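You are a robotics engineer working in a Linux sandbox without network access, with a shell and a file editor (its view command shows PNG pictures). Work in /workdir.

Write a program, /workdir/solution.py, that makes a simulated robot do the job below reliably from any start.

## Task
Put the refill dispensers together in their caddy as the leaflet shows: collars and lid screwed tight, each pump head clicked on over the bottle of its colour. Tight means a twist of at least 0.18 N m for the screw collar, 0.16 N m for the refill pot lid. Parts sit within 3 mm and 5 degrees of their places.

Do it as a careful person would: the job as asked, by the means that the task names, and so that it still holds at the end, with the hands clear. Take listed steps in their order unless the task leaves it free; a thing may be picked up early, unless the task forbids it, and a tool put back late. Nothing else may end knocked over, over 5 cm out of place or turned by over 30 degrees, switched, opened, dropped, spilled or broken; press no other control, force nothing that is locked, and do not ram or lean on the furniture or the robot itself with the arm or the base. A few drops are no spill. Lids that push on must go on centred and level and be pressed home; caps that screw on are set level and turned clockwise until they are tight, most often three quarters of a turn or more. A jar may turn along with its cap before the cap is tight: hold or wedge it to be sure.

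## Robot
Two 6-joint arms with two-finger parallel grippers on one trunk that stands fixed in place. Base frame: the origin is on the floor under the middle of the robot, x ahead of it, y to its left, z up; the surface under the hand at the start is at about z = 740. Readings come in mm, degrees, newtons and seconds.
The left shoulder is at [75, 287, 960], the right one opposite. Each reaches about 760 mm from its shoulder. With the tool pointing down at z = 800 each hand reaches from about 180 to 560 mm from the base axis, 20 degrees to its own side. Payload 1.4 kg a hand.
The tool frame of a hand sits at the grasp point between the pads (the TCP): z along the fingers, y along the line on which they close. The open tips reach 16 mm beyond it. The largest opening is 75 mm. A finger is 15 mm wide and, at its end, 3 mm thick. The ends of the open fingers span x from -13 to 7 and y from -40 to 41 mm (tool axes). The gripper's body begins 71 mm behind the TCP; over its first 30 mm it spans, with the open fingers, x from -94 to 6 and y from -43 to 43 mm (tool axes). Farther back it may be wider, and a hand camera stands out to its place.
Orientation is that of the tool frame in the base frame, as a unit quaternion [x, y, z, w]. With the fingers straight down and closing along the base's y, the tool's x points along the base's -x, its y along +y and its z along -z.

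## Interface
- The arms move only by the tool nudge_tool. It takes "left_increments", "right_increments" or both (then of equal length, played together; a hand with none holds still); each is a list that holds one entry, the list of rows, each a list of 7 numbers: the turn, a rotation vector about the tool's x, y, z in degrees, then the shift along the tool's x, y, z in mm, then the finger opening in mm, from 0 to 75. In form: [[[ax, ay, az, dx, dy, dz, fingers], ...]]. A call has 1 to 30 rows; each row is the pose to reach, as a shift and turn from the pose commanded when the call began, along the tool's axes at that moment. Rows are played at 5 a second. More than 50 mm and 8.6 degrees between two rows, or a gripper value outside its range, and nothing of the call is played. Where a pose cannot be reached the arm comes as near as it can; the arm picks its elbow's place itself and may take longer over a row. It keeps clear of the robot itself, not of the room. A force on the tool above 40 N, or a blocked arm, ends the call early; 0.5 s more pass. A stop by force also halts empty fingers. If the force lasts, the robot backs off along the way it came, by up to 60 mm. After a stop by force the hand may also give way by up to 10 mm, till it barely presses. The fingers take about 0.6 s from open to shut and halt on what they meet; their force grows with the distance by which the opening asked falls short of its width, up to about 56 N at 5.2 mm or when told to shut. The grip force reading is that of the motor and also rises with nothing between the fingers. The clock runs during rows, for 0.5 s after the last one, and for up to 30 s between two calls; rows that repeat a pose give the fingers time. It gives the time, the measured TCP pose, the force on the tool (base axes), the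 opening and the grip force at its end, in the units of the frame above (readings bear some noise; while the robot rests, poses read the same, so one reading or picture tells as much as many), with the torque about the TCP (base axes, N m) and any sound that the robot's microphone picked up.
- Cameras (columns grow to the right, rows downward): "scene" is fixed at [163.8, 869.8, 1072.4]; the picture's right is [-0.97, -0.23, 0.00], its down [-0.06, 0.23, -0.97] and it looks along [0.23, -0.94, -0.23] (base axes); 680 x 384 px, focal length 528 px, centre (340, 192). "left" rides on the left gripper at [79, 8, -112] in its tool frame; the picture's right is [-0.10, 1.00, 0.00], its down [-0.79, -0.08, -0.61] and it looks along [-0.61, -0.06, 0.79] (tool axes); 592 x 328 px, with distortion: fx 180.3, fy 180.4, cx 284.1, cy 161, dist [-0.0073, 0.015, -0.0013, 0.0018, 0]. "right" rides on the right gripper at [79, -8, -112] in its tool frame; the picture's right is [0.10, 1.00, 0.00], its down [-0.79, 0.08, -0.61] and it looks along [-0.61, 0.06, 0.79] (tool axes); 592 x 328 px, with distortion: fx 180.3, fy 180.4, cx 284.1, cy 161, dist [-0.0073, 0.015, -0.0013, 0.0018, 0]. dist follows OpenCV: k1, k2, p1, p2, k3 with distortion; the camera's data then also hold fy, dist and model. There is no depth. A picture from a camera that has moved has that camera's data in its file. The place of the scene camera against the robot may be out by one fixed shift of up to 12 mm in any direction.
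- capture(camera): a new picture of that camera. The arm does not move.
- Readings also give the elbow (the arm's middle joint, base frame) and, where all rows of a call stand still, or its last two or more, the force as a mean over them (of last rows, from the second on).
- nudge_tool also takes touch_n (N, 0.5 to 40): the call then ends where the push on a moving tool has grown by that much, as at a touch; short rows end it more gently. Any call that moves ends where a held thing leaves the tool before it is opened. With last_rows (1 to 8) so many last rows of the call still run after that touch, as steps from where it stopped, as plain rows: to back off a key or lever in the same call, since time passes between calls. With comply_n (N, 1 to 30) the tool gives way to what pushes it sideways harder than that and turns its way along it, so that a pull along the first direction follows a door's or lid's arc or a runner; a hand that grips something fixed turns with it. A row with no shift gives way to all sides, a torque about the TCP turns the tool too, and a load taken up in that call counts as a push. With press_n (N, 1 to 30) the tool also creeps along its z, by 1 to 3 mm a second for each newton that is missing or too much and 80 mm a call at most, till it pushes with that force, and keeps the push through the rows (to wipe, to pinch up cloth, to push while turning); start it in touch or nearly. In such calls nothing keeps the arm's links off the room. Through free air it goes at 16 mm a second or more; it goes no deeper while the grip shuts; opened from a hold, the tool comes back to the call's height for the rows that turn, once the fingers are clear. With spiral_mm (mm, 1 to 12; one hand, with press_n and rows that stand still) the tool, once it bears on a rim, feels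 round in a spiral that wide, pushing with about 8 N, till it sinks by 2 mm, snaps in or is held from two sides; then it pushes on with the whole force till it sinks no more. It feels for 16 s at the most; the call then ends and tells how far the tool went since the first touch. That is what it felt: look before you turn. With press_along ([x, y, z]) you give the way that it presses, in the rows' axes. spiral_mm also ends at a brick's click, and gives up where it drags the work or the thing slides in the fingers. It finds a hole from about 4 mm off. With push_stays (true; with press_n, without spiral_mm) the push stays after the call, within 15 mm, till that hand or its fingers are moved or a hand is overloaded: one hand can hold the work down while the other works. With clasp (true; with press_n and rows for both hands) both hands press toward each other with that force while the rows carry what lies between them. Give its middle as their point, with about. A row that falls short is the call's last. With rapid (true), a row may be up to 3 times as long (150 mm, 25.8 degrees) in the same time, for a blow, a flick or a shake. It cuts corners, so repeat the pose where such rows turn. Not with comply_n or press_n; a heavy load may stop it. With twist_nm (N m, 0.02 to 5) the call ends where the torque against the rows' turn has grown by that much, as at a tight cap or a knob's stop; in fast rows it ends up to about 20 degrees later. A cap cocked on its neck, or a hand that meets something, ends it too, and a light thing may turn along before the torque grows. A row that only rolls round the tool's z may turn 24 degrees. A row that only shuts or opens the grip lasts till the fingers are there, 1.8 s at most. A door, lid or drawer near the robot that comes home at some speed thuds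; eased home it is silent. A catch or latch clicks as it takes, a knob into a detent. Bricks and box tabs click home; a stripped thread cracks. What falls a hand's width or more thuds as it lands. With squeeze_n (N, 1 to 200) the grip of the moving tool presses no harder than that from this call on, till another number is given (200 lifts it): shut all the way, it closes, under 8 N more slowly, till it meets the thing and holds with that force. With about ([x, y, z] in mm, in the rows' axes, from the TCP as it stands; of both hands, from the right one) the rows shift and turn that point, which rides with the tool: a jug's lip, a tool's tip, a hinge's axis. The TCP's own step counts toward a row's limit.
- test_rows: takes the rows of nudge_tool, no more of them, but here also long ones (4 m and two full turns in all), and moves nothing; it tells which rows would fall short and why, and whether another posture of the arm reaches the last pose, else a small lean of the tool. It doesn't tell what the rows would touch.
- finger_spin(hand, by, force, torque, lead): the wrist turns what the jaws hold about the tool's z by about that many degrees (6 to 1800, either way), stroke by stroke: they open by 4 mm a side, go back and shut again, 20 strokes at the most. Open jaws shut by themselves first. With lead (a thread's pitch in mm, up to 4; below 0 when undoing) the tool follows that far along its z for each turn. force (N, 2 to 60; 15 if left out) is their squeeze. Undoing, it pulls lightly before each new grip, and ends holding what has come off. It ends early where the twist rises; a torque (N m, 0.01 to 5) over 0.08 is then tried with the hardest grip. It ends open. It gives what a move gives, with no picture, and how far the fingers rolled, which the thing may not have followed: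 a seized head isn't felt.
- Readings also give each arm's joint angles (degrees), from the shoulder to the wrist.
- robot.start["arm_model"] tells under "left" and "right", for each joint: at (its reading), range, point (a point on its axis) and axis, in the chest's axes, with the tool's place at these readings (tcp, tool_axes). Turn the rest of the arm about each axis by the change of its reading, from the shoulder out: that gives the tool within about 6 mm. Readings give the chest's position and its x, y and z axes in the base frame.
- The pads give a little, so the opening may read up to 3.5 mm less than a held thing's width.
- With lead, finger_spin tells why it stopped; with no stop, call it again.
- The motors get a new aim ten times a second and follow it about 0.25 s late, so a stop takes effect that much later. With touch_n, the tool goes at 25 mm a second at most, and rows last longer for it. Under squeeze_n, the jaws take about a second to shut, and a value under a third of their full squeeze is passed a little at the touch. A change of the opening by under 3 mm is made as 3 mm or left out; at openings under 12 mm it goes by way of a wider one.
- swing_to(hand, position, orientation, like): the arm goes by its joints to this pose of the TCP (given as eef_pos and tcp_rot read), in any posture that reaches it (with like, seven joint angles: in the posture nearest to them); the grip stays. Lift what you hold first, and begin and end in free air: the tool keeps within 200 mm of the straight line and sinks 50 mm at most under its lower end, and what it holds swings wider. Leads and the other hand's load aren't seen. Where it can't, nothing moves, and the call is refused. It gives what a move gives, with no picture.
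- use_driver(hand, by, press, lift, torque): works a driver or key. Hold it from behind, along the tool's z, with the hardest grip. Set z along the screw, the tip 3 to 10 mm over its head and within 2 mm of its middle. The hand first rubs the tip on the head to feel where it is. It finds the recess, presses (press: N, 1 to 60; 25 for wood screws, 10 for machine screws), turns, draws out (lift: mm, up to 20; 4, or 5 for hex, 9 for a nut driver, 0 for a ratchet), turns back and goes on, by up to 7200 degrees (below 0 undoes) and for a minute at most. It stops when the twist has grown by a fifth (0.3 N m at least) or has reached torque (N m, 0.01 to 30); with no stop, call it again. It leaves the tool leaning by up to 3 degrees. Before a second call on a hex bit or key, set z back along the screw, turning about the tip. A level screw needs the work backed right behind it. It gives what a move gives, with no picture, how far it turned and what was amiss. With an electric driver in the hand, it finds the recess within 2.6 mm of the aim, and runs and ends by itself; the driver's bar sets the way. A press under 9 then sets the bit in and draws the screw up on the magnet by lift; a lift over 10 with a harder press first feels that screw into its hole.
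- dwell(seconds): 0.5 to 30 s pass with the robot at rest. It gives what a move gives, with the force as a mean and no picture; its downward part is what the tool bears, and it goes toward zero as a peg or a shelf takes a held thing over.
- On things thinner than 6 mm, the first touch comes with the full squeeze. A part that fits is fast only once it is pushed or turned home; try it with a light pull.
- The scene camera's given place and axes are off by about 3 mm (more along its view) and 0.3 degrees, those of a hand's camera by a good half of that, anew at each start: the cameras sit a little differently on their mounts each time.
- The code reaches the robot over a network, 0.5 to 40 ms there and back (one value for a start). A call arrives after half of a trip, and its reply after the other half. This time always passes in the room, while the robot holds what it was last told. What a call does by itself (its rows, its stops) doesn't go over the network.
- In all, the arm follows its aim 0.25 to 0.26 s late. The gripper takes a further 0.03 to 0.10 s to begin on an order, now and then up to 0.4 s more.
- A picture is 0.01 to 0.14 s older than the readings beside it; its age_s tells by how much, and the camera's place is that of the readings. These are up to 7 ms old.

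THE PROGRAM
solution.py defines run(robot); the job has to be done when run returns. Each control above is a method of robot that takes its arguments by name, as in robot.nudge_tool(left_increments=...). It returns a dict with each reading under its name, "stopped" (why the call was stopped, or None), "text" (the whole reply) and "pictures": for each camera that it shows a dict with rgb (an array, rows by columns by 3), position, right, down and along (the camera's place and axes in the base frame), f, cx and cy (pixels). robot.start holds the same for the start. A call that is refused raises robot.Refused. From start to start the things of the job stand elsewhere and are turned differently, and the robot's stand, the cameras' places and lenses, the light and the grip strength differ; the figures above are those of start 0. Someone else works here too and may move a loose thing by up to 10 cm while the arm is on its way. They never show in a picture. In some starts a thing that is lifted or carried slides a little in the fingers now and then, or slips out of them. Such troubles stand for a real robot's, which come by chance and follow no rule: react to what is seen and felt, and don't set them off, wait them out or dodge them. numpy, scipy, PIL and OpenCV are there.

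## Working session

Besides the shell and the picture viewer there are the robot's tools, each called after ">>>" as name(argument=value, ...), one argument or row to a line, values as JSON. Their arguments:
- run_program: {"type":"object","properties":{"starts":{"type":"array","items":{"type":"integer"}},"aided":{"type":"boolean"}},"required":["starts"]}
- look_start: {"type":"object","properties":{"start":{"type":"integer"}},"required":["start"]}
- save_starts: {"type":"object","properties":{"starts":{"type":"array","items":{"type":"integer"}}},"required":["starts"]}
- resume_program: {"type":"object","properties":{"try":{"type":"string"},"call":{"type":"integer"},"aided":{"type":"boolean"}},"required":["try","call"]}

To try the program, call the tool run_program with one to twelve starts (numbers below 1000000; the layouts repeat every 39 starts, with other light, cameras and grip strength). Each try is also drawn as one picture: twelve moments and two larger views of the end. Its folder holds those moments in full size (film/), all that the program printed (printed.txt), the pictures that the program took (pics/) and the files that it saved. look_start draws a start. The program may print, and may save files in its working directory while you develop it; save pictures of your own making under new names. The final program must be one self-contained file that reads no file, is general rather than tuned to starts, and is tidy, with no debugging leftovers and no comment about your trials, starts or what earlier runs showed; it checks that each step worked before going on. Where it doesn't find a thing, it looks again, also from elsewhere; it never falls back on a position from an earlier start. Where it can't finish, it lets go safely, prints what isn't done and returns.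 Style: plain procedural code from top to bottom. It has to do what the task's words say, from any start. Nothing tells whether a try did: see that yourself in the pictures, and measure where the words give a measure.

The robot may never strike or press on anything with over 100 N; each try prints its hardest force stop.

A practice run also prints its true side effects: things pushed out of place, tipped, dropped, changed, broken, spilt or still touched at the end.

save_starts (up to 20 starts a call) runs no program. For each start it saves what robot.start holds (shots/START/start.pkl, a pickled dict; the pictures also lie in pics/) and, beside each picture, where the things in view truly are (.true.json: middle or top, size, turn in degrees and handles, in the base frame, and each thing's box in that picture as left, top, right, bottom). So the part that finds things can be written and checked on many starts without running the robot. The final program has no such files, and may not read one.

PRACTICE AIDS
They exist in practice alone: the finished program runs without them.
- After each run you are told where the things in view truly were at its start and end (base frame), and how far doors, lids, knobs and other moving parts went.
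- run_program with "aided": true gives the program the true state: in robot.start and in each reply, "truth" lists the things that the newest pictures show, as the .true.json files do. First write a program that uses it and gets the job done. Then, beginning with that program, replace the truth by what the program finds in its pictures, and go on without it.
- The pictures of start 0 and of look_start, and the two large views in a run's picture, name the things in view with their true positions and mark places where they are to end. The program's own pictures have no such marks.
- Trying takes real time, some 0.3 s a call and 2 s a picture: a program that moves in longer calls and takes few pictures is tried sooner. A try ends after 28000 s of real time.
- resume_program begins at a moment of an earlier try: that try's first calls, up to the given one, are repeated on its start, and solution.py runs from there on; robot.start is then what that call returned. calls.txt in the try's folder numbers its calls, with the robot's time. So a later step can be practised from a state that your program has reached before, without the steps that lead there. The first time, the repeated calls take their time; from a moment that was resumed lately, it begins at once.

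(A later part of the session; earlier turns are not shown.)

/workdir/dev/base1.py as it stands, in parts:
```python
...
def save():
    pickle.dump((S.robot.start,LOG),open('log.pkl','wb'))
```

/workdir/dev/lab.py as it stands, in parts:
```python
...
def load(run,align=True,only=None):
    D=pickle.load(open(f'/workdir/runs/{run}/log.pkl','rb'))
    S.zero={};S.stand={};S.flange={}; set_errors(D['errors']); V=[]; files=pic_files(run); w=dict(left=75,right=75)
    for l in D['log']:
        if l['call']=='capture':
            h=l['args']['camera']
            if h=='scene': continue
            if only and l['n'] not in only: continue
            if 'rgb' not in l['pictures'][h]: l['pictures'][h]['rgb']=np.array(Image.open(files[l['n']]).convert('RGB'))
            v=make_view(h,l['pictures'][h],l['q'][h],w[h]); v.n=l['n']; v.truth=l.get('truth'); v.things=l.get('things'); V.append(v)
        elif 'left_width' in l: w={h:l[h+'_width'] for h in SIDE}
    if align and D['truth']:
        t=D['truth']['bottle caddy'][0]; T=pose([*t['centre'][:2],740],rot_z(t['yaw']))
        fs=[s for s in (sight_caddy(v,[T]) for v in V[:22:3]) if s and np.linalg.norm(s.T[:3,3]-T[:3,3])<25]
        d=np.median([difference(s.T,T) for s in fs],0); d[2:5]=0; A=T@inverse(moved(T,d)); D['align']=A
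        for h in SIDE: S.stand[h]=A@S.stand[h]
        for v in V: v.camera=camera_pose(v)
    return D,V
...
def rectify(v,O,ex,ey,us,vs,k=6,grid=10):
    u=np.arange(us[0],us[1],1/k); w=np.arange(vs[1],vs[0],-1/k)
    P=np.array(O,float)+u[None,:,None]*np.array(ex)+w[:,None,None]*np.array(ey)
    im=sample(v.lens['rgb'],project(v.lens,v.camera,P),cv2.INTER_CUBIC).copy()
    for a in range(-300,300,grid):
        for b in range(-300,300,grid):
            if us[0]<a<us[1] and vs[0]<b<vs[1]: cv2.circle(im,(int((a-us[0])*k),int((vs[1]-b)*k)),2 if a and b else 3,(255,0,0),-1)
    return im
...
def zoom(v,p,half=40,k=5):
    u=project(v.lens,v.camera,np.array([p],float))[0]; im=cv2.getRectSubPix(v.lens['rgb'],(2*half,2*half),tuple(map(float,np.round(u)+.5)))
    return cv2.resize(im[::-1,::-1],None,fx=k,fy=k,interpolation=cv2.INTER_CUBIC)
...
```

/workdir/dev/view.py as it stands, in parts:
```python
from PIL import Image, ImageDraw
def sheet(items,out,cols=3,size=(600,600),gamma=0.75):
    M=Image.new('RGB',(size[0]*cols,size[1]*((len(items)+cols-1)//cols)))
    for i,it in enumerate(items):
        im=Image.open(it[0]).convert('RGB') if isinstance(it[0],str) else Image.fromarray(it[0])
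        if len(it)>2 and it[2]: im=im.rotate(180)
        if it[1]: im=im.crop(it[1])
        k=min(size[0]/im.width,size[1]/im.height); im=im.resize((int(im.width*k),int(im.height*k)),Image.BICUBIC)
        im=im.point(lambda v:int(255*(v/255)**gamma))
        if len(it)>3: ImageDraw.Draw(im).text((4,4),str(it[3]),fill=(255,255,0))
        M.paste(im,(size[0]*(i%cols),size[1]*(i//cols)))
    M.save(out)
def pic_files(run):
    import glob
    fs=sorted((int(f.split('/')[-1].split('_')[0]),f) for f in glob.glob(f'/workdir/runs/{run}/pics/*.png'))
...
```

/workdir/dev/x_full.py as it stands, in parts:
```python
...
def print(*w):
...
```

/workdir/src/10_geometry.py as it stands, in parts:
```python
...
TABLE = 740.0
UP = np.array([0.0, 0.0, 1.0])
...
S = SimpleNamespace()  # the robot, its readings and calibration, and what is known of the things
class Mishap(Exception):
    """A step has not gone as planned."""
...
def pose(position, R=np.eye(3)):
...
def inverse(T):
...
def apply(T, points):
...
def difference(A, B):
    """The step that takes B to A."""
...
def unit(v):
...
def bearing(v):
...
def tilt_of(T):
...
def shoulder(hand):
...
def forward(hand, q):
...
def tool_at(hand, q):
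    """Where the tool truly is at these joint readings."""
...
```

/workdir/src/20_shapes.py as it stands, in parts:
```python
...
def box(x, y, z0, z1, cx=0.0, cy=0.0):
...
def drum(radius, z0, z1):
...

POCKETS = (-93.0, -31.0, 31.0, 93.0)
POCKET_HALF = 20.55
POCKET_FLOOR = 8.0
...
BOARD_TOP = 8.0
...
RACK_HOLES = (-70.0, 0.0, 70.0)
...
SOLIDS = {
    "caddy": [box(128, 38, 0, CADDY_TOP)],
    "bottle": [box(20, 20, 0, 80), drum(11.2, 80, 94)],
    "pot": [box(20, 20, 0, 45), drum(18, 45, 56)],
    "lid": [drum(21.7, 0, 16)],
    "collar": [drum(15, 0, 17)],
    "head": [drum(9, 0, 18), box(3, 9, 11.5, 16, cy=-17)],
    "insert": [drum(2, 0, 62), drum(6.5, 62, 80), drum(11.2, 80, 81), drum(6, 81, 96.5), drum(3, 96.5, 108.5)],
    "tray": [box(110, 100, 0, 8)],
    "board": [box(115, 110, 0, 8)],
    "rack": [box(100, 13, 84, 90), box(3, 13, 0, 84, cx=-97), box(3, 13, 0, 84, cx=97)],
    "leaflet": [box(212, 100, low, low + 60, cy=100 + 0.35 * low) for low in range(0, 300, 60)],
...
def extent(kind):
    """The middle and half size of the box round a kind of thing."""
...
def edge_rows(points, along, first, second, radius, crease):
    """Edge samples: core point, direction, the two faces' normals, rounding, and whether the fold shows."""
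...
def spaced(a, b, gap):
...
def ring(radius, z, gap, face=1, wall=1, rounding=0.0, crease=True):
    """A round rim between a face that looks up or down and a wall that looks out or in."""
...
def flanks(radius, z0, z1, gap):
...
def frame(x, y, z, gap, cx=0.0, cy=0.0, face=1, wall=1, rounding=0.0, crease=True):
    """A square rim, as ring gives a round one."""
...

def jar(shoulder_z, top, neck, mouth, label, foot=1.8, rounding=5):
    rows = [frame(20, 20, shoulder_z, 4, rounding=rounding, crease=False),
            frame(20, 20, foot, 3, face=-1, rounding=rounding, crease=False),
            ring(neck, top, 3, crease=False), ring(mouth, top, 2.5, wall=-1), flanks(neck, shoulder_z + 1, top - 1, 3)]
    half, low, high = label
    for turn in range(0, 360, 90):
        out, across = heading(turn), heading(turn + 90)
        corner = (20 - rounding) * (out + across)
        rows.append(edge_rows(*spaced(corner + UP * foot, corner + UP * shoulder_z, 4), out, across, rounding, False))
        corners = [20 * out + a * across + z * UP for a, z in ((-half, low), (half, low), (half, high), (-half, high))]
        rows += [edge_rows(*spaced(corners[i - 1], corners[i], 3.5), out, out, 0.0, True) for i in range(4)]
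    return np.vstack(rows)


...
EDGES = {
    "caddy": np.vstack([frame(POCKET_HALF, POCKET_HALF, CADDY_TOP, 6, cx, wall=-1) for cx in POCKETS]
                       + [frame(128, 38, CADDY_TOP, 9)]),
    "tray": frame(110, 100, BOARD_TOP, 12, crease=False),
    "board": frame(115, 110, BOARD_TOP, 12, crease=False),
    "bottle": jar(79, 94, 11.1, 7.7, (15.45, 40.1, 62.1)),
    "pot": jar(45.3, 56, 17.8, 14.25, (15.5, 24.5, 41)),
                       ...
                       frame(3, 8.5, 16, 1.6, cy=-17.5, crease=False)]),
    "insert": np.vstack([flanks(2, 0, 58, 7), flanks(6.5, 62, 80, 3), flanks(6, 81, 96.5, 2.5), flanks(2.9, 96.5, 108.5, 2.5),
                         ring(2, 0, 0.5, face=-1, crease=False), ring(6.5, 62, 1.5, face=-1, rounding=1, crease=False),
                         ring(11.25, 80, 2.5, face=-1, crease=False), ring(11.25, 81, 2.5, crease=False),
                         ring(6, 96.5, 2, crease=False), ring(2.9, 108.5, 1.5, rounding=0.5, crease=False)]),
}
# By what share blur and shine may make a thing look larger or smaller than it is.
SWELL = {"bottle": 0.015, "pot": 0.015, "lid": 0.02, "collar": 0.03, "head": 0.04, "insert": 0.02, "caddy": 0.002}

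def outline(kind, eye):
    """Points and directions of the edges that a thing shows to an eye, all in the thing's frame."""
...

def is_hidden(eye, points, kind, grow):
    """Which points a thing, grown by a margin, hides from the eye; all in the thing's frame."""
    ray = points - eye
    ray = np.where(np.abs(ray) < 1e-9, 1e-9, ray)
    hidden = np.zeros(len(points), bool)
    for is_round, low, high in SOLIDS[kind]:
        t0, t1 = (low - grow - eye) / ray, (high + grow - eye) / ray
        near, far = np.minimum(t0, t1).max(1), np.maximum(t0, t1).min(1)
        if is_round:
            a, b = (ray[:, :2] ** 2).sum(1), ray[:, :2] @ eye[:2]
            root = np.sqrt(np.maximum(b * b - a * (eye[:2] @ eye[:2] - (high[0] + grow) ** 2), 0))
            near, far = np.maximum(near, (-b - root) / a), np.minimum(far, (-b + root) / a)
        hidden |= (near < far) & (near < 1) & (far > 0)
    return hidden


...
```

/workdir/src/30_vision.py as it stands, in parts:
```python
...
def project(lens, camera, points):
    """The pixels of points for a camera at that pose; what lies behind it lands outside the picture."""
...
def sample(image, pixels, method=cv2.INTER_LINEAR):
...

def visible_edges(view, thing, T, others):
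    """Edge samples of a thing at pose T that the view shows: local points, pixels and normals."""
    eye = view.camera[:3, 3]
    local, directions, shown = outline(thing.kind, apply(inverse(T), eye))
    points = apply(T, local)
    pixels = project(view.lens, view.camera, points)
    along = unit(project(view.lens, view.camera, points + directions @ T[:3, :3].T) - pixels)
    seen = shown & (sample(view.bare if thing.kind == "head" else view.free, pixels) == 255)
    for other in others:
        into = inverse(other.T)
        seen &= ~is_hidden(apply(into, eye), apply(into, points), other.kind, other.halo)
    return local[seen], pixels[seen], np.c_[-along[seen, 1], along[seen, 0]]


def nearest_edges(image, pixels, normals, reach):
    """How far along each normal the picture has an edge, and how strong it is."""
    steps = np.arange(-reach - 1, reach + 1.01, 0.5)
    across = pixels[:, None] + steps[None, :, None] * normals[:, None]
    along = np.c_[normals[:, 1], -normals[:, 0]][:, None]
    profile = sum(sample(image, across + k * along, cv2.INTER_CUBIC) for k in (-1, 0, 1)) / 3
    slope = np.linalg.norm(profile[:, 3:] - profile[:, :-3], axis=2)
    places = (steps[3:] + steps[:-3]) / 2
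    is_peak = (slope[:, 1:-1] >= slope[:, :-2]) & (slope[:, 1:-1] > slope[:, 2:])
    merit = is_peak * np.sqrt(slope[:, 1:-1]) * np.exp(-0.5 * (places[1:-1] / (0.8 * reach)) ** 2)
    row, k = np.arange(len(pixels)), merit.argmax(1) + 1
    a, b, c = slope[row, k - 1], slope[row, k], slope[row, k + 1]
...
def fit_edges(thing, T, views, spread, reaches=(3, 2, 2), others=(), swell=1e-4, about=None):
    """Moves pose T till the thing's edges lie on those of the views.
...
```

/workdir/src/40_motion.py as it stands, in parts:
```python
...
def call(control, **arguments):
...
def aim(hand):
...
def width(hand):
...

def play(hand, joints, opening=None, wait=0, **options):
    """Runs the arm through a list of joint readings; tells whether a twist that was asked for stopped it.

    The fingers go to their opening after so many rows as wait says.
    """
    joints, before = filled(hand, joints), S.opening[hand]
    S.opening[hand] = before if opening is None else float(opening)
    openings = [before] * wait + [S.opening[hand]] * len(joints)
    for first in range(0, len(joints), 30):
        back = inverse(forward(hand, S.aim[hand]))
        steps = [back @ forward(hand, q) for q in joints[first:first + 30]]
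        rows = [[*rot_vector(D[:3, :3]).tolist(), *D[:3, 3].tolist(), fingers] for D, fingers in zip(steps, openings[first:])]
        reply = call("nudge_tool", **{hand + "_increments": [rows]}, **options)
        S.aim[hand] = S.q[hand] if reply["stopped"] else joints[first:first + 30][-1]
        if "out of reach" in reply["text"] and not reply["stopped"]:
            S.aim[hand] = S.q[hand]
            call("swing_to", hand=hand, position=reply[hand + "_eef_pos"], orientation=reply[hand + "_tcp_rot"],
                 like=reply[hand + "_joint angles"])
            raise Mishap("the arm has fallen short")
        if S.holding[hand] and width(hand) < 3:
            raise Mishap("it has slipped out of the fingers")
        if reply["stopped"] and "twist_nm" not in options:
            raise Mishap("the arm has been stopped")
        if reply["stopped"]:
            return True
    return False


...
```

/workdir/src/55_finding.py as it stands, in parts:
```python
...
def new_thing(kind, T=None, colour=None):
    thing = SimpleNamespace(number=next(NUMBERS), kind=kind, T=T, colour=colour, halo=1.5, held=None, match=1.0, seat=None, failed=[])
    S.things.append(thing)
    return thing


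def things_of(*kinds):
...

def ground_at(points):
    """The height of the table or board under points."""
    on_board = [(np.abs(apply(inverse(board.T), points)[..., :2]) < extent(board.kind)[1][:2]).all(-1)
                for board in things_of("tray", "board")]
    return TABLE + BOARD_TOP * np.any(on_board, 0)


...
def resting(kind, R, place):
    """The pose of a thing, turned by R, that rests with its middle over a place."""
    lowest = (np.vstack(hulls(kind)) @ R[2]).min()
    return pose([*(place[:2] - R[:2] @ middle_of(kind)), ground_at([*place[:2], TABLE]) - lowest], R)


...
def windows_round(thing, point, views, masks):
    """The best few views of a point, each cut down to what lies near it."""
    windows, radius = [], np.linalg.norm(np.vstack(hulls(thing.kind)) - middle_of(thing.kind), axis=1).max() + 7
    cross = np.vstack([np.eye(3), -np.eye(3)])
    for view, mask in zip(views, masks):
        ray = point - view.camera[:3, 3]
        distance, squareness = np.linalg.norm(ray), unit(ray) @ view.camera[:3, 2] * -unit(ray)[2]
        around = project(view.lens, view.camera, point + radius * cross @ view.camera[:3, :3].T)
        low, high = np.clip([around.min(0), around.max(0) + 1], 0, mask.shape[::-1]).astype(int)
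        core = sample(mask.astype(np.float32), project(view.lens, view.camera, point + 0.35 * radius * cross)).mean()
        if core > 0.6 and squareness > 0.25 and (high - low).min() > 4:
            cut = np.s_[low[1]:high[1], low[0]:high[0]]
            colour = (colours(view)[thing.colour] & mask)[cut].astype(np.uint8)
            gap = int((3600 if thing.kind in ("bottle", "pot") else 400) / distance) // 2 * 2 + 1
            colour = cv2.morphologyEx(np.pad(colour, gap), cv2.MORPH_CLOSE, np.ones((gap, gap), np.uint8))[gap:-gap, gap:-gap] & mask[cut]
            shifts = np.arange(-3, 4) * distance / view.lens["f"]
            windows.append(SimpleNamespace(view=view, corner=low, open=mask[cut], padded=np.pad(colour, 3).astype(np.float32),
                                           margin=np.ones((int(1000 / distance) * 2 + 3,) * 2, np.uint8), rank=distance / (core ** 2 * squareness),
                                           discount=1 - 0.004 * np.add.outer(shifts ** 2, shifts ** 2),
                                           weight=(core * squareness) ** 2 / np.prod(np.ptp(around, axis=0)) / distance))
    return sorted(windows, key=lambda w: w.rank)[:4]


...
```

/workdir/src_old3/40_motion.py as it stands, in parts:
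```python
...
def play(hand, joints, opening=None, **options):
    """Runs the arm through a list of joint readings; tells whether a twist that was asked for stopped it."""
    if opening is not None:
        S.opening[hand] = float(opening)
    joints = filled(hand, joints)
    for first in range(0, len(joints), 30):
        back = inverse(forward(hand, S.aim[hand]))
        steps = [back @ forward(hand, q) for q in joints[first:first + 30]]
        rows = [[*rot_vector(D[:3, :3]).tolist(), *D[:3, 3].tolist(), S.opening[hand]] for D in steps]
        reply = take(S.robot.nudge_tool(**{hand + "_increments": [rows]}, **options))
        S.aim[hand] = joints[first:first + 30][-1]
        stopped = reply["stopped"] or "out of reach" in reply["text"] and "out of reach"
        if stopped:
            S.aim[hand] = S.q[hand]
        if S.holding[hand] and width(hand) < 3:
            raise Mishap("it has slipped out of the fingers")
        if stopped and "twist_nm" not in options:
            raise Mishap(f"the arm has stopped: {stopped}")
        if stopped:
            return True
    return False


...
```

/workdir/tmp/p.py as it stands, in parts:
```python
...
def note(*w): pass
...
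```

View /workdir/tmp/a.png

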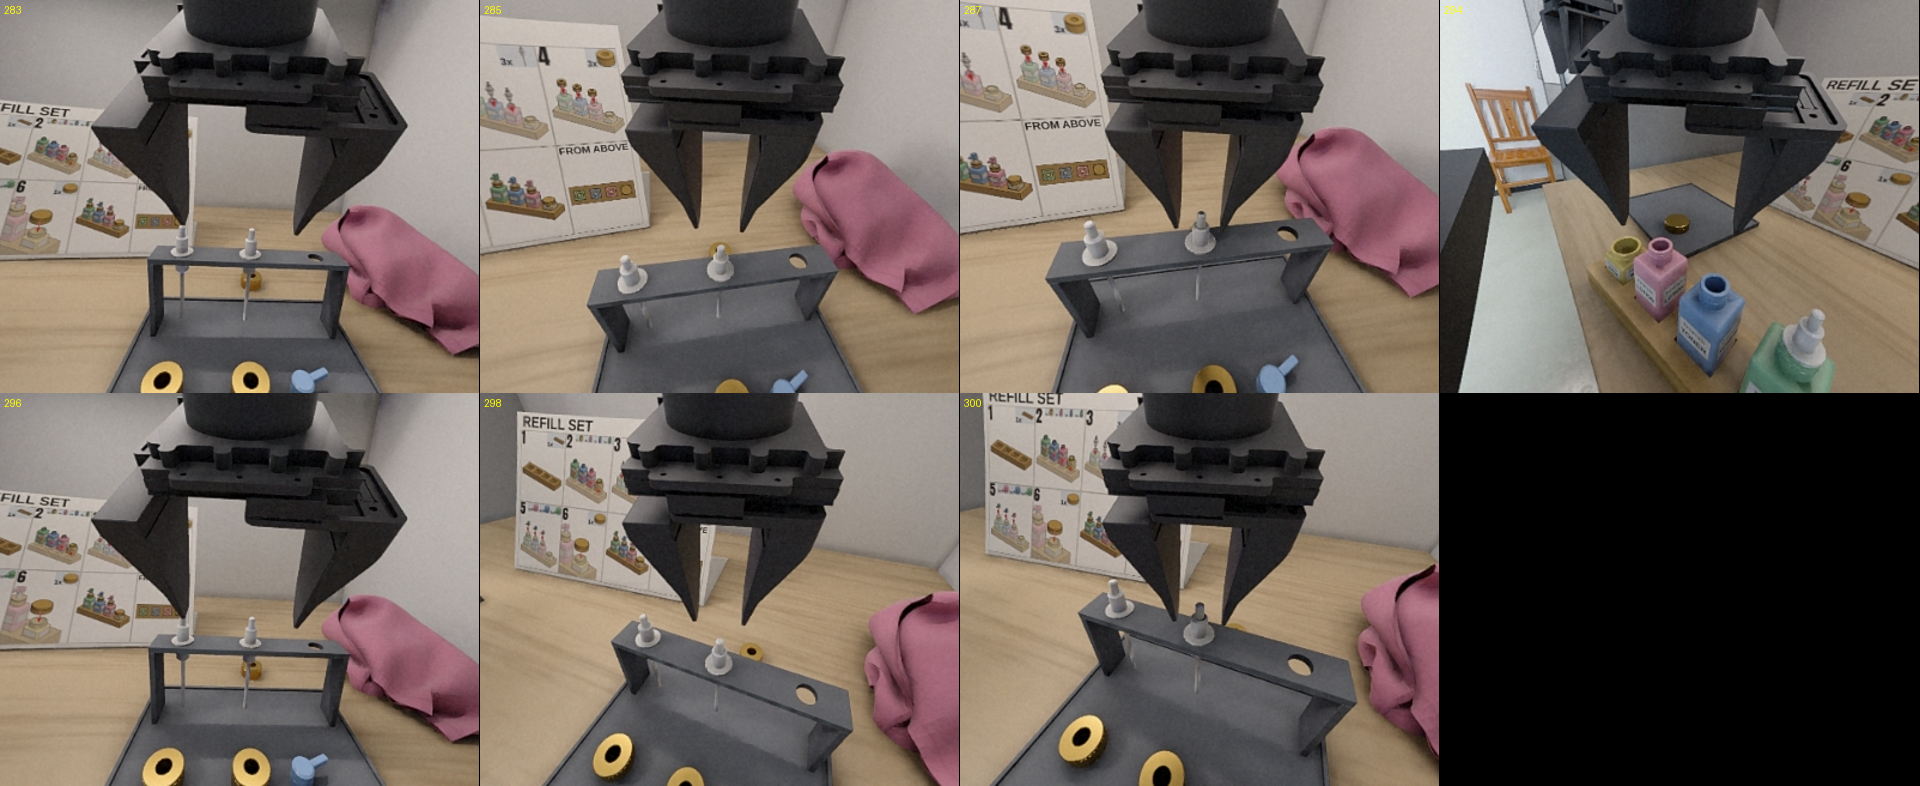

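```bash
cd /workdir; export OMP_NUM_THREADS=1 OPENBLAS_NUM_THREADS=1; cat > tmp/r.py <<'E'
exec(open('/workdir/dev/lab.py').read())
D,V=load('026_start49',False,[283,285,300,432,434,436])
rack=[t for t in D['things'] if t.kind=='rack'][0]; print(rack.T[:3,3],bearing(rack.T[:,0]),[v.n for v in V])
it=[]
for v in V[:3]:
    T=rack.T
    it.append((rectify(v,apply(T,[0,0,90]),T[:3,0],T[:3,1],(-115,115),(-35,35),4,10),None,False,str(v.n)))
v=V[0]
it.append((rectify(v,apply(T,[0,-13,55]),T[:3,0],UP,(-115,115),(-30,40),4,10),None,False,str(v.n)))
it.append((rectify(v,apply(T,[0,-13,25]),T[:3,0],UP,(-115,115),(-30,40),4,10),None,False,str(v.n)))
it.append((rectify(v,apply(T,[50,-65,3]),T[:3,0],T[:3,1],(-115,115),(-35,35),4,10),None,False,str(v.n)))
sheet(it,'/workdir/tmp/a.png',2,(920,280),.75)
E
rm -f tmp/a.png; python3 tmp/r.py
```

```text
[ 516.3  -365.43  748.62] -91.25060936219711 [283, 285, 300, 432, 434, 436]
```

View /workdir/tmp/a.png

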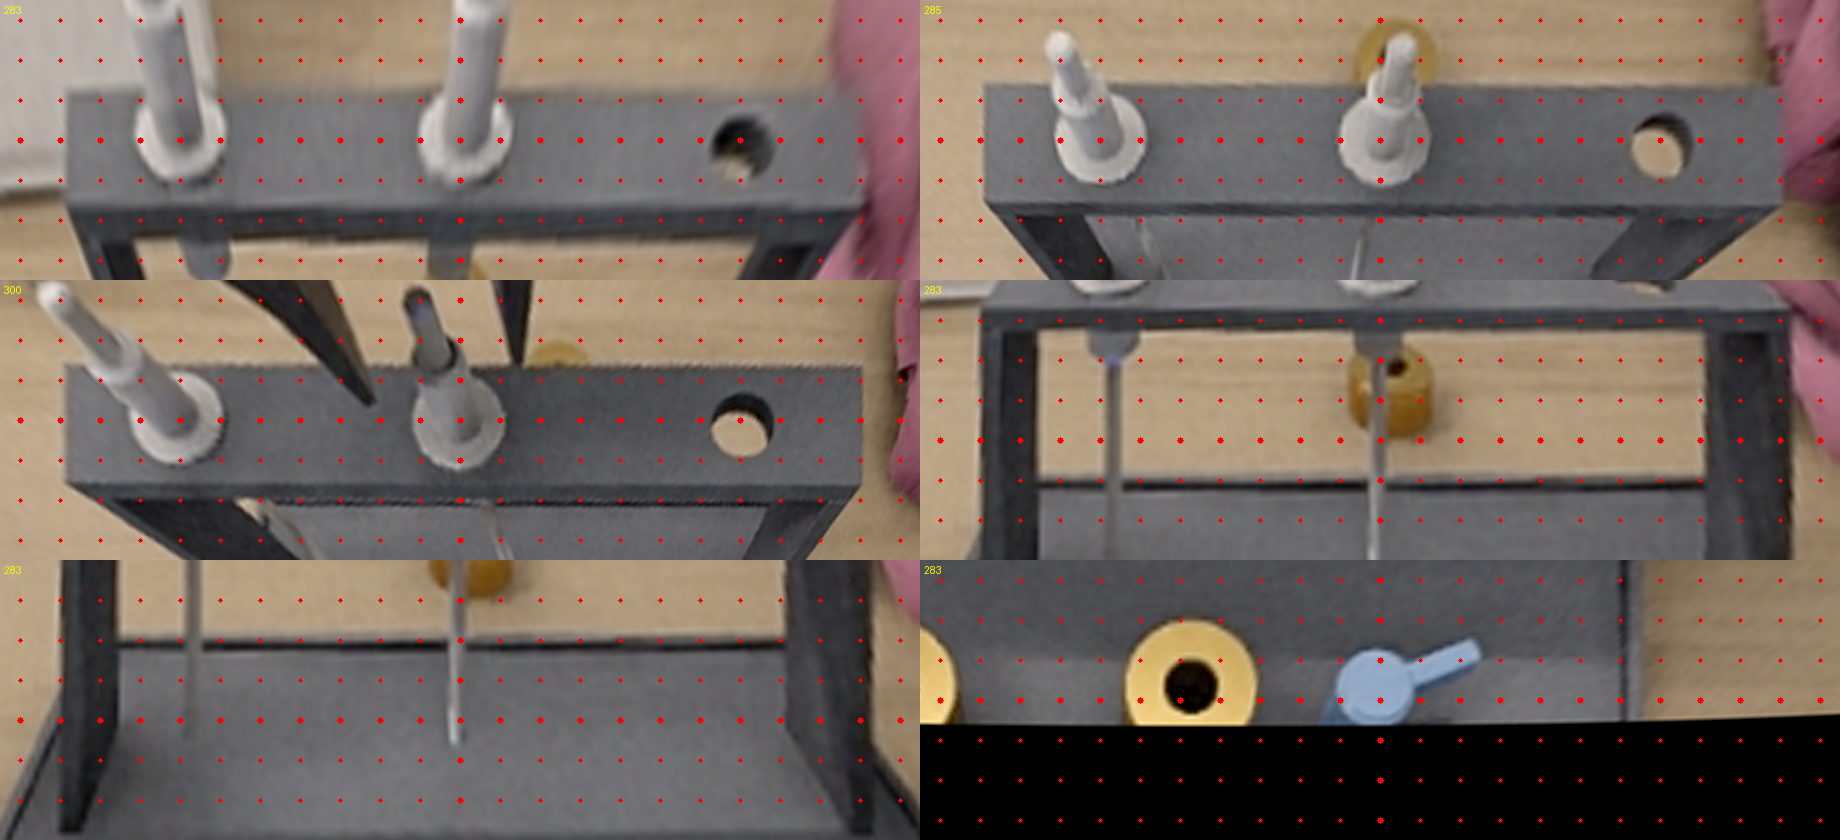

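```bash
cd /workdir; export OMP_NUM_THREADS=1 OPENBLAS_NUM_THREADS=1; cat > tmp/r.py <<'E'
exec(open('/workdir/dev/lab.py').read())
def legs(x,y):
    r=[]
    for sx in(-1,1):
        for sy in(-1,1):
            r.append(edge_rows(*spaced((sx*x,sy*y,8),(sx*x,sy*y,86),8),np.array([sx,0,0.]),np.array([0,sy,0.]),0.,False))
    return np.vstack(r)
SOLIDS['rack']=[box(100, 15, 84, 90), box(3, 15, 0, 84, cx=-97), box(3, 15, 0, 84, cx=97)]
EDGES['rack']=np.vstack([frame(100,15,90,4),legs(100,15)])
rows=[]
for run in sys.argv[1:]:
    D=pickle.load(open(f'/workdir/runs/{run}/log.pkl','rb'))
    ns=[l['n'] for l in D['log'] if l['call']=='capture' and l['args']['camera']=='right' and l['n']<560]
    D,V=load(run,False,ns); rack=[t for t in D['things'] if t.kind=='rack'][0]
    for v in V:
        c=apply(rack.T,[0,0,90]); d=np.linalg.norm(c-v.camera[:3,3])
        if d>330: continue
        others=[SimpleNamespace(kind=t[1],T=t[3] if t[4] is None else tool_at('right',v.q)@t[4],halo=2) for t in v.things if t[3] is not None]
        f=fit_edges(rack,rack.T,[v],[4,4,4,.3,.3,1],(4,3,2,2),others)
        if f.count<70 or f.match<.6: continue
        T=tool_at('right',v.q); e=apply(f.T,[0,0,90])-c
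        sd=np.sqrt(np.diag(np.linalg.inv(f.information+np.diag(1/np.array([4,4,4,.3,.3,1])**2))))
        rows.append([int(run.split('start')[1]),v.n,d,np.linalg.norm((T[:3,3]-shoulder('right'))[:2]),T[2,3],180-tilt_of(T),v.q[5],*e,*difference(f.T,rack.T)[3:],sd[2],f.match,*v.q])
        if len(sys.argv)<4: print(np.array(rows[-1][:15]).round(1))
np.save('/workdir/tmp/rack.npy',rows)
E
python3 tmp/r.py 026_start49 026_start65
```

```text
[ 49.   21.  258.5 424.8 958.9  16.2  -0.   -0.7  -0.8  -0.4  -0.1  -0.1  -0.2   0.3   0.9]
[ 49.   23.  273.4 434.9 958.5  16.1   0.3  -0.8  -0.4   0.5  -0.2   0.1  -0.2   0.5   0.9]
[ 49.  245.  227.6 398.8 908.   37.9   0.   -0.5  -0.9  -0.5   0.    0.1  -0.2   0.2   1. ]
[ 49.  247.  194.8 471.9 906.5  15.2  -1.4  -0.8  -1.3  -0.2  -0.   -0.1  -0.2   0.2   1. ]
[ 49.  249.  169.7 472.1 872.   14.9  -1.6  -0.6  -1.3  -0.3  -0.   -0.1  -0.2   0.2   1. ]
[ 49.  252.  161.1 473.  860.8  15.2  -1.5  -0.5  -1.3  -0.3   0.   -0.1  -0.2   0.2   1. ]
[ 49.  283.  234.  386.  909.1  38.2   0.1  -0.9  -1.   -0.5  -0.    0.2  -0.1   0.2   1. ]
[ 49.  285.  191.1 456.8 907.3  15.5   6.7  -0.7  -0.6  -0.4  -0.1  -0.1  -0.3   0.2   1. ]
[ 49.  287.  163.  458.1 872.2  15.    6.8  -0.6  -1.2  -0.7  -0.1  -0.1  -0.3   0.2   1. ]
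[ 49.  296.  234.  384.6 905.9  37.8   0.1  -0.7  -0.4  -0.    0.    0.1   0.1   0.2   1. ]
[ 49.  298.  190.7 456.3 906.9  15.5 -22.1  -0.8  -1.   -0.3   0.1  -0.   -0.2   0.2   1. ]
[ 49.  300.  162.5 457.3 870.8  15.1 -22.3  -0.5  -0.9  -0.5   0.1  -0.1  -0.1   0.2   1. ]
[ 49.  315.  235.4 383.  905.9  37.5  -0.3  -0.4  -0.1  -0.3  -0.    0.1  -0.1   0.2   1. ]
[ 49.  317.  192.  456.2 907.2  15.3  21.3  -0.8  -0.9  -0.2  -0.2  -0.1  -0.3   0.3   1. ]
[ 49.  319.  163.9 456.9 872.   14.5  21.3  -0.4  -1.2  -0.3  -0.2  -0.2  -0.3   0.2   0.9]
[ 49.  331.  234.1 384.6 906.3  37.6  -0.2  -0.6  -0.5  -0.2   0.    0.1  -0.    0.2   1. ]
[ 49.  333.  191.8 457.5 906.9  15.1  51.1  -0.6  -0.7  -0.1  -0.2   0.1  -0.1   0.4   1. ]
[ 49.  335.  164.  458.1 873.7  14.8  51.1  -0.8  -1.3  -0.4  -0.1   0.   -0.2   0.4   0.9]
[ 49.  344.  234.5 382.8 903.5  37.4  -0.4  -0.6  -0.7  -0.2  -0.1   0.1  -0.2   0.2   1. ]
[ 49.  346.  190.5 456.7 907.1  15.3 -37.   -0.7  -0.9  -0.3   0.1  -0.1  -0.1   0.3   1. ]
[ 49.  348.  164.2 456.5 872.5  14.9 -37.2  -0.2  -0.6  -0.7   0.2  -0.2  -0.    0.2   1. ]
[ 49.  357.  234.8 383.5 905.3  37.6  -0.   -0.4  -0.4   0.    0.1   0.1  -0.1   0.2   1. ]
[ 49.  359.  189.4 458.6 907.1  15.9  -7.3  -0.6  -0.8  -0.5  -0.1  -0.   -0.2   0.2   1. ]
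[ 49.  361.  162.8 457.6 871.6  15.2  -7.5  -0.4  -0.9  -0.7   0.   -0.1  -0.1   0.2   1. ]
[ 49.  365.  154.8 457.9 860.7  14.9  -7.6  -0.6  -1.4  -0.1   0.   -0.2  -0.3   0.1   1. ]
[ 49.  394.  242.5 383.1 909.6  38.3   0.   -0.7   0.3  -0.6  -0.2   0.3  -0.    0.3   1. ]
[ 49.  396.  201.2 454.2 907.6  15.7   0.7  -0.7  -0.8   0.   -0.2   0.   -0.2   0.3   1. ]
[ 49.  398.  174.4 456.3 873.8  15.4   0.8  -0.6  -0.8  -0.4  -0.1  -0.   -0.2   0.2   1. ]
[ 49.  407.  166.4 454.6 860.4  14.9   0.7  -0.4  -0.   -0.2  -0.1  -0.   -0.1   0.2   1. ]
[ 49.  447.  119.1 388.9 783.7   7.7  73.9  -0.9  -0.1  -0.5   0.   -0.   -0.2   0.4   1. ]
[ 49.  509.  218.6 378.2 848.2  12.2   0.2  -0.2  -0.2  -0.7  -0.    0.1  -0.2   0.3   1. ]
[ 65.   21.  328.5 459.2 966.1  24.6  -0.3  -0.8  -1.3  -0.8   0.2  -0.1  -0.2   0.7   0.9]
[ 65.   23.  247.9 471.  968.5  25.2  -0.   -0.9  -0.7  -0.8  -0.   -0.2  -0.2   0.4   0.9]
[ 65.   25.  328.3 354.  962.1  20.   -0.2   0.1  -0.6  -1.5  -0.1  -0.   -0.2   0.5   0.8]
[ 65.  218.  225.8 443.1 909.7  38.    4.3  -0.4  -1.   -1.5   0.1  -0.2   0.1   0.2   0.9]
[ 65.  220.  186.3 514.9 908.   22.9   6.4  -0.7  -0.9  -0.7  -0.   -0.2  -0.2   0.2   0.9]
[ 65.  222.  159.4 516.1 872.9  22.5   6.6  -0.4  -1.2  -0.6  -0.   -0.2  -0.2   0.2   1. ]
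[ 65.  231.  149.3 517.3 858.8  22.4   6.4  -0.3  -0.7  -0.7  -0.1  -0.2  -0.2   0.6   0.9]
[ 65.  258.  234.6 424.8 907.4  38.    4.1  -0.3  -0.9  -1.1  -0.1  -0.3  -0.2   0.2   0.9]
[ 65.  260.  185.5 496.4 905.9  22.6  -0.7  -0.2  -1.   -0.6   0.1  -0.4  -0.1   0.2   1. ]
[ 65.  262.  161.8 497.4 873.7  22.7  -0.9  -0.5  -0.9  -0.9   0.1  -0.3  -0.1   0.2   1. ]
[ 65.  271.  153.2 496.5 859.2  22.3  -1.2  -0.4   0.7  -0.7   0.1  -0.4  -0.1   0.2   0.8]
[ 65.  297.  247.1 416.9 908.   38.1   4.2  -0.6  -1.4  -1.4   0.   -0.2  -0.2   0.4   0.9]
[ 65.  299.  202.9 485.  905.9  22.7   5.6  -0.9  -1.7  -0.4  -0.   -0.2  -0.3   0.4   0.9]
[ 65.  301.  179.6 488.5 872.8  22.4   5.7  -0.8  -1.7  -0.6   0.1  -0.2  -0.3   0.3   0.9]
[ 65.  304.  171.4 489.3 858.7  22.4   5.8  -0.6  -1.2  -0.7   0.1  -0.2  -0.3   0.3   1. ]
[ 65.  334.  206.2 442.7 849.3  12.3   4.6  -0.2  -0.4  -1.3   0.3  -0.3   0.2   0.2   0.9]
[ 65.  408.  105.6 576.8 863.4  38.3 -30.   -0.7   0.9   0.    0.2   0.    0.    0.1   1. ]
[ 65.  414.  105.  578.8 862.9  38.2 -30.1  -0.7   0.5  -0.4   0.1  -0.    0.    0.1   1. ]
[ 65.  420.  105.5 578.2 862.9  38.1 -30.   -0.5   0.7  -0.    0.1   0.   -0.    0.1   1. ]
[ 65.  426.  106.5 580.  865.3  38.4 -30.1  -0.9   1.6   0.2  -0.4  -0.    0.    0.1   1. ]
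[ 65.  432.  104.6 578.8 863.4  38.2 -29.8  -0.5   0.1  -0.4   0.2  -0.    0.1   0.1   1. ]
[ 65.  503.  193.4 561.3 886.   37.3  40.3  -3.3   1.8  -0.3  -0.   -0.3   1.    0.3   0.9]
[ 65.  505.  307.3 413.8 900.3  12.1  37.1   3.9  -2.4  -5.9   0.1  -0.3   0.9   0.6   0.8]
```

```bash
cd /workdir; export OMP_NUM_THREADS=1 OPENBLAS_NUM_THREADS=1; cat > tmp/r2.py <<'E'
exec(open('/workdir/tmp/r.py').read().split('rows=[]')[0])
it=[]
for run,ns in (('026_start49',[283,287]),('026_start65',[218,222]),('026_start42',[239,243])):
    D,V=load(run,False,ns); rack=[t for t in D['things'] if t.kind=='rack'][0]
    for v in V:
        others=[SimpleNamespace(kind=t[1],T=t[3],halo=2) for t in v.things if t[3] is not None]
        f=fit_edges(rack,rack.T,[v],[4,4,4,.3,.3,1],(4,3,2,2),others); 
        T=min((f.T@pose([a,0,10]) for a in RACK_HOLES if any(t[1]=='insert' and np.linalg.norm((f.T@pose([a,0,10])-t[3])[:3,3])<9 for t in v.things)),key=lambda T:np.linalg.norm((T-tool_at('right',v.q))[1,3]))
        th=SimpleNamespace(kind='insert'); c=apply(T,[0,0,88]); half=26; k=14
        z=zoom(v,c,half,k).copy(); u=np.round(project(v.lens,v.camera,np.array([c]))[0])+.5
        _,uv,_=visible_edges(v,th,T,[SimpleNamespace(kind='rack',T=f.T,halo=-.5)])
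        for p in uv: cv2.circle(z,tuple(np.round((half-(p-u))*k-.5).astype(int)),2,(255,0,0),-1)
        it.append((z,None,False,f'{run[-2:]} {v.n}'))
sheet(it,'/workdir/tmp/a.png',3,(560,560),.75)
E
rm -f tmp/a.png; python3 tmp/r2.py
```

```text
(no output)
```

View /workdir/tmp/a.png

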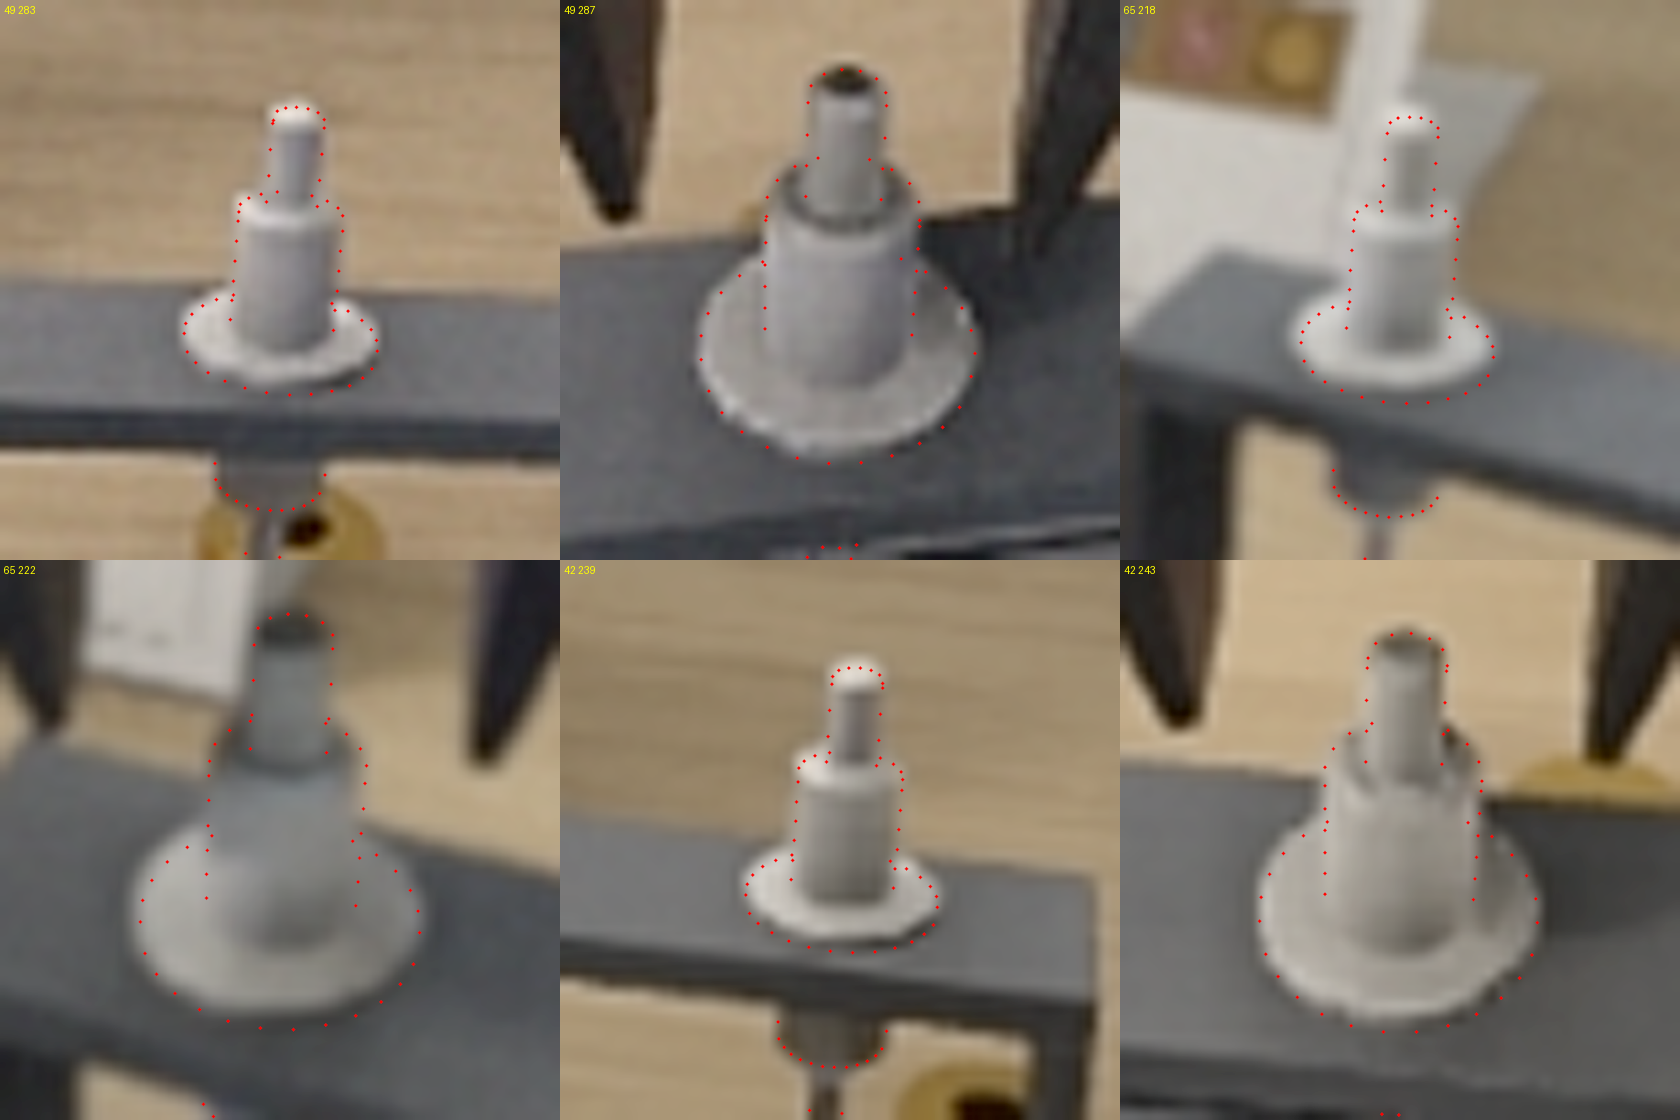

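```bash
cd /workdir; rm -rf src_old1 src_old2; cp -r src src_old4
cat > tmp/ed.py <<'E'
import re
def sub(f,a,b,n=1):
    p='/workdir/src/'+f; s=open(p).read()
    assert s.count(a)>=1,(f,a[:60]); assert n!=1 or s.count(a)==1,(f,'many',a[:60]); open(p,'w').write(s.replace(a,b))
def fn(f,name,new):
    p='/workdir/src/'+f; s=open(p).read()
    m=re.search(r'^(@functools.*\n)?def '+name+r'\(.*?(?=\n\n\n|\Z)',s,re.S|re.M) if False else re.search(r'^def '+name+r'\(.*?(?=\n\n\n|\n*\Z)',s,re.S|re.M)
    assert m,(f,name); s=s[:m.start()]+new.strip('\n')+s[m.end():]; open(p,'w').write(re.sub(r'\n{4,}','\n\n\n',s))
E
cat > tmp/e1.py <<'E'
exec(open('/workdir/tmp/ed.py').read())
# shapes
sub('20_shapes.py','drum(11.2, 80, 81), drum(6, 81, 96.5), drum(3, 96.5, 108.5)]','drum(11.2, 80, 82.3), drum(6, 82.3, 97), drum(3, 97, 108.8)]')
sub('20_shapes.py','[box(100, 13, 84, 90), box(3, 13, 0, 84, cx=-97), box(3, 13, 0, 84, cx=97)]','[box(100, 15, 84, 90), box(3, 15, 0, 84, cx=-97), box(3, 15, 0, 84, cx=97)]')
sub('20_shapes.py','''flanks(6, 81, 96.5, 2.5), flanks(2.9, 96.5, 108.5, 2.5),''','''flanks(5.9, 82, 97, 2.5), flanks(2.9, 97, 108.8, 2.5),''')
sub('20_shapes.py','''ring(11.25, 80, 2.5, face=-1, crease=False), ring(11.25, 81, 2.5, crease=False),
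                         ring(6, 96.5, 2, crease=False), ring(2.9, 108.5, 1.5, rounding=0.5, crease=False)]),''','''ring(11.25, 81.3, 2.5, face=-1, crease=False), ring(11.25, 82.3, 2.5, crease=False),
                         ring(5.9, 97, 2, crease=False), ring(2.9, 108.8, 1.5, rounding=0.5, crease=False)]),''')
sub('20_shapes.py','''    "bottle": jar(79''','''    "rack": np.vstack([frame(100, 15, 90, 5), posts(100, 15, 8, 86, 8)]),
    "bottle": jar(79''')
sub('20_shapes.py','''def jar(''','''def posts(x, y, z0, z1, gap, rounding=0.0):
    """The four upright edges of a box."""
    rows = []
    for first, second in itertools.product(map(heading, (0, 180)), map(heading, (90, 270))):
        corner = (x - rounding) * first + (y - rounding) * second
        rows.append(edge_rows(*spaced(corner + UP * z0, corner + UP * z1, gap), first, second, rounding, False))
    return np.vstack(rows)


def jar(''')
sub('20_shapes.py','''            frame(20, 20, foot, 3, face=-1, rounding=rounding, crease=False),
''','''            frame(20, 20, foot, 3, face=-1, rounding=rounding, crease=False), posts(20, 20, foot, shoulder_z, 4, rounding),
''')
sub('20_shapes.py','''        corner = (20 - rounding) * (out + across)
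        rows.append(edge_rows(*spaced(corner + UP * foot, corner + UP * shoulder_z, 4), out, across, rounding, False))
''','')
sub('20_shapes.py','"caddy": 0.002}','"caddy": 0.002, "rack": 0.002}')
sub('20_shapes.py','''def is_hidden(''','''def seat_pose(pocket, height):
    """The pose, in the caddy's frame, of a part that sits at a height in a pocket."""
    return pose([POCKETS[pocket], 0, POCKET_FLOOR + height])


def is_hidden(''')
# vision
fn('30_vision.py','visible_edges','''
def visible_edges(view, thing, T, others):
    """Edge samples of a thing at pose T that the view shows: local points, pixels and normals.

    The caddy is seen together with the jars in it.
    """
    eye = apply(inverse(T), view.camera[:3, 3])
    riders = [other for other in others if other.seat and thing.kind == "caddy"]
    blinds = [(other, inverse(seat_pose(*other.seat)) if other in riders else inverse(other.T) @ T) for other in others]
    bodies = [(thing, np.eye(4))] + [(jar, seat_pose(*jar.seat)) for jar in riders if jar.kind in JARS]
    edges = []
    for body, place in bodies:
        points, directions, shown = outline(body.kind, apply(inverse(place), eye))
        points = apply(place, points)
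        for other, into in blinds + [(thing, np.eye(4))]:
            if other is not body:
                shown &= ~is_hidden(apply(into, eye), apply(into, points), other.kind, 1.5)
        edges.append(np.c_[points, directions][shown])
    local, directions = np.split(np.vstack(edges), 2, axis=1)
    pixels = project(view.lens, view.camera, apply(T, local))
    along = unit(project(view.lens, view.camera, apply(T, local + directions)) - pixels)
    mask = view.bare if thing.kind == "head" else view.free
    seen = sample(mask, pixels) == 255 if len(local) else np.zeros(0, bool)
    return local[seen], pixels[seen], np.c_[-along[seen, 1], along[seen, 0]]
''')
sub('20_shapes.py','POCKETS = (','JARS = ("bottle", "pot")\nPOCKETS = (')
sub('55_finding.py',' halo=1.5,','')
sub('55_finding.py','thing.kind in ("bottle", "pot")','thing.kind in JARS',0)
sub('55_finding.py','''def ground_at(points):
    """The height of the table or board under points."""
    on_board = [(np.abs(apply(inverse(board.T), points)[..., :2]) < extent(board.kind)[1][:2]).all(-1)
                for board in things_of("tray", "board")]
    return TABLE + BOARD_TOP * np.any(on_board, 0)''','''def ground_at(points, rim=3.0):
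    """The height of the table, or of a board or its rim, under points."""
    inside = np.max([(extent(board.kind)[1][:2] - np.abs(apply(inverse(board.T), points)[..., :2])).min(-1)
                     for board in things_of("tray", "board")], 0)
    return TABLE + (inside > 0) * (BOARD_TOP + rim * (inside < 5))''')
sub('55_finding.py','ground_at([*place[:2], TABLE])','ground_at([*place[:2], TABLE], 0)')
# motion
sub('40_motion.py','''        S.aim[hand] = S.q[hand] if reply["stopped"] else joints[first:first + 30][-1]
        if "out of reach" in reply["text"] and not reply["stopped"]:
            S.aim[hand] = S.q[hand]
            call("swing_to", hand=hand, position=reply[hand + "_eef_pos"], orientation=reply[hand + "_tcp_rot"],
                 like=reply[hand + "_joint angles"])
            raise Mishap("the arm has fallen short")
''','''        S.aim[hand] = joints[first:first + 30][-1]
        if reply["stopped"] or "out of reach" in reply["text"]:
            aim_here(hand)
            if not reply["stopped"]:
                raise Mishap("the arm has fallen short")
''')
sub('40_motion.py','''def play(''','''def aim_here(hand):
    """Sets the robot's command, which is not known exactly after a call that ended early, to where the arm is."""
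    S.aim[hand] = S.q[hand]
    T = forward(hand, S.aim[hand])
    call("swing_to", hand=hand, position=T[:3, 3].tolist(), orientation=Rotation.from_matrix(T[:3, :3]).as_quat().tolist(),
         like=S.reading[hand + "_joint angles"])
    note("  aim here", difference(forward(hand, S.q[hand]), T), width(hand))


def play(''')
E
python3 tmp/e1.py; grep -n "halo\|SimpleNamespace(kind" src/*.py dev/*.py | head -20
```

```text
src/50_calibration.py:40:    caddy = SimpleNamespace(kind="caddy")
```

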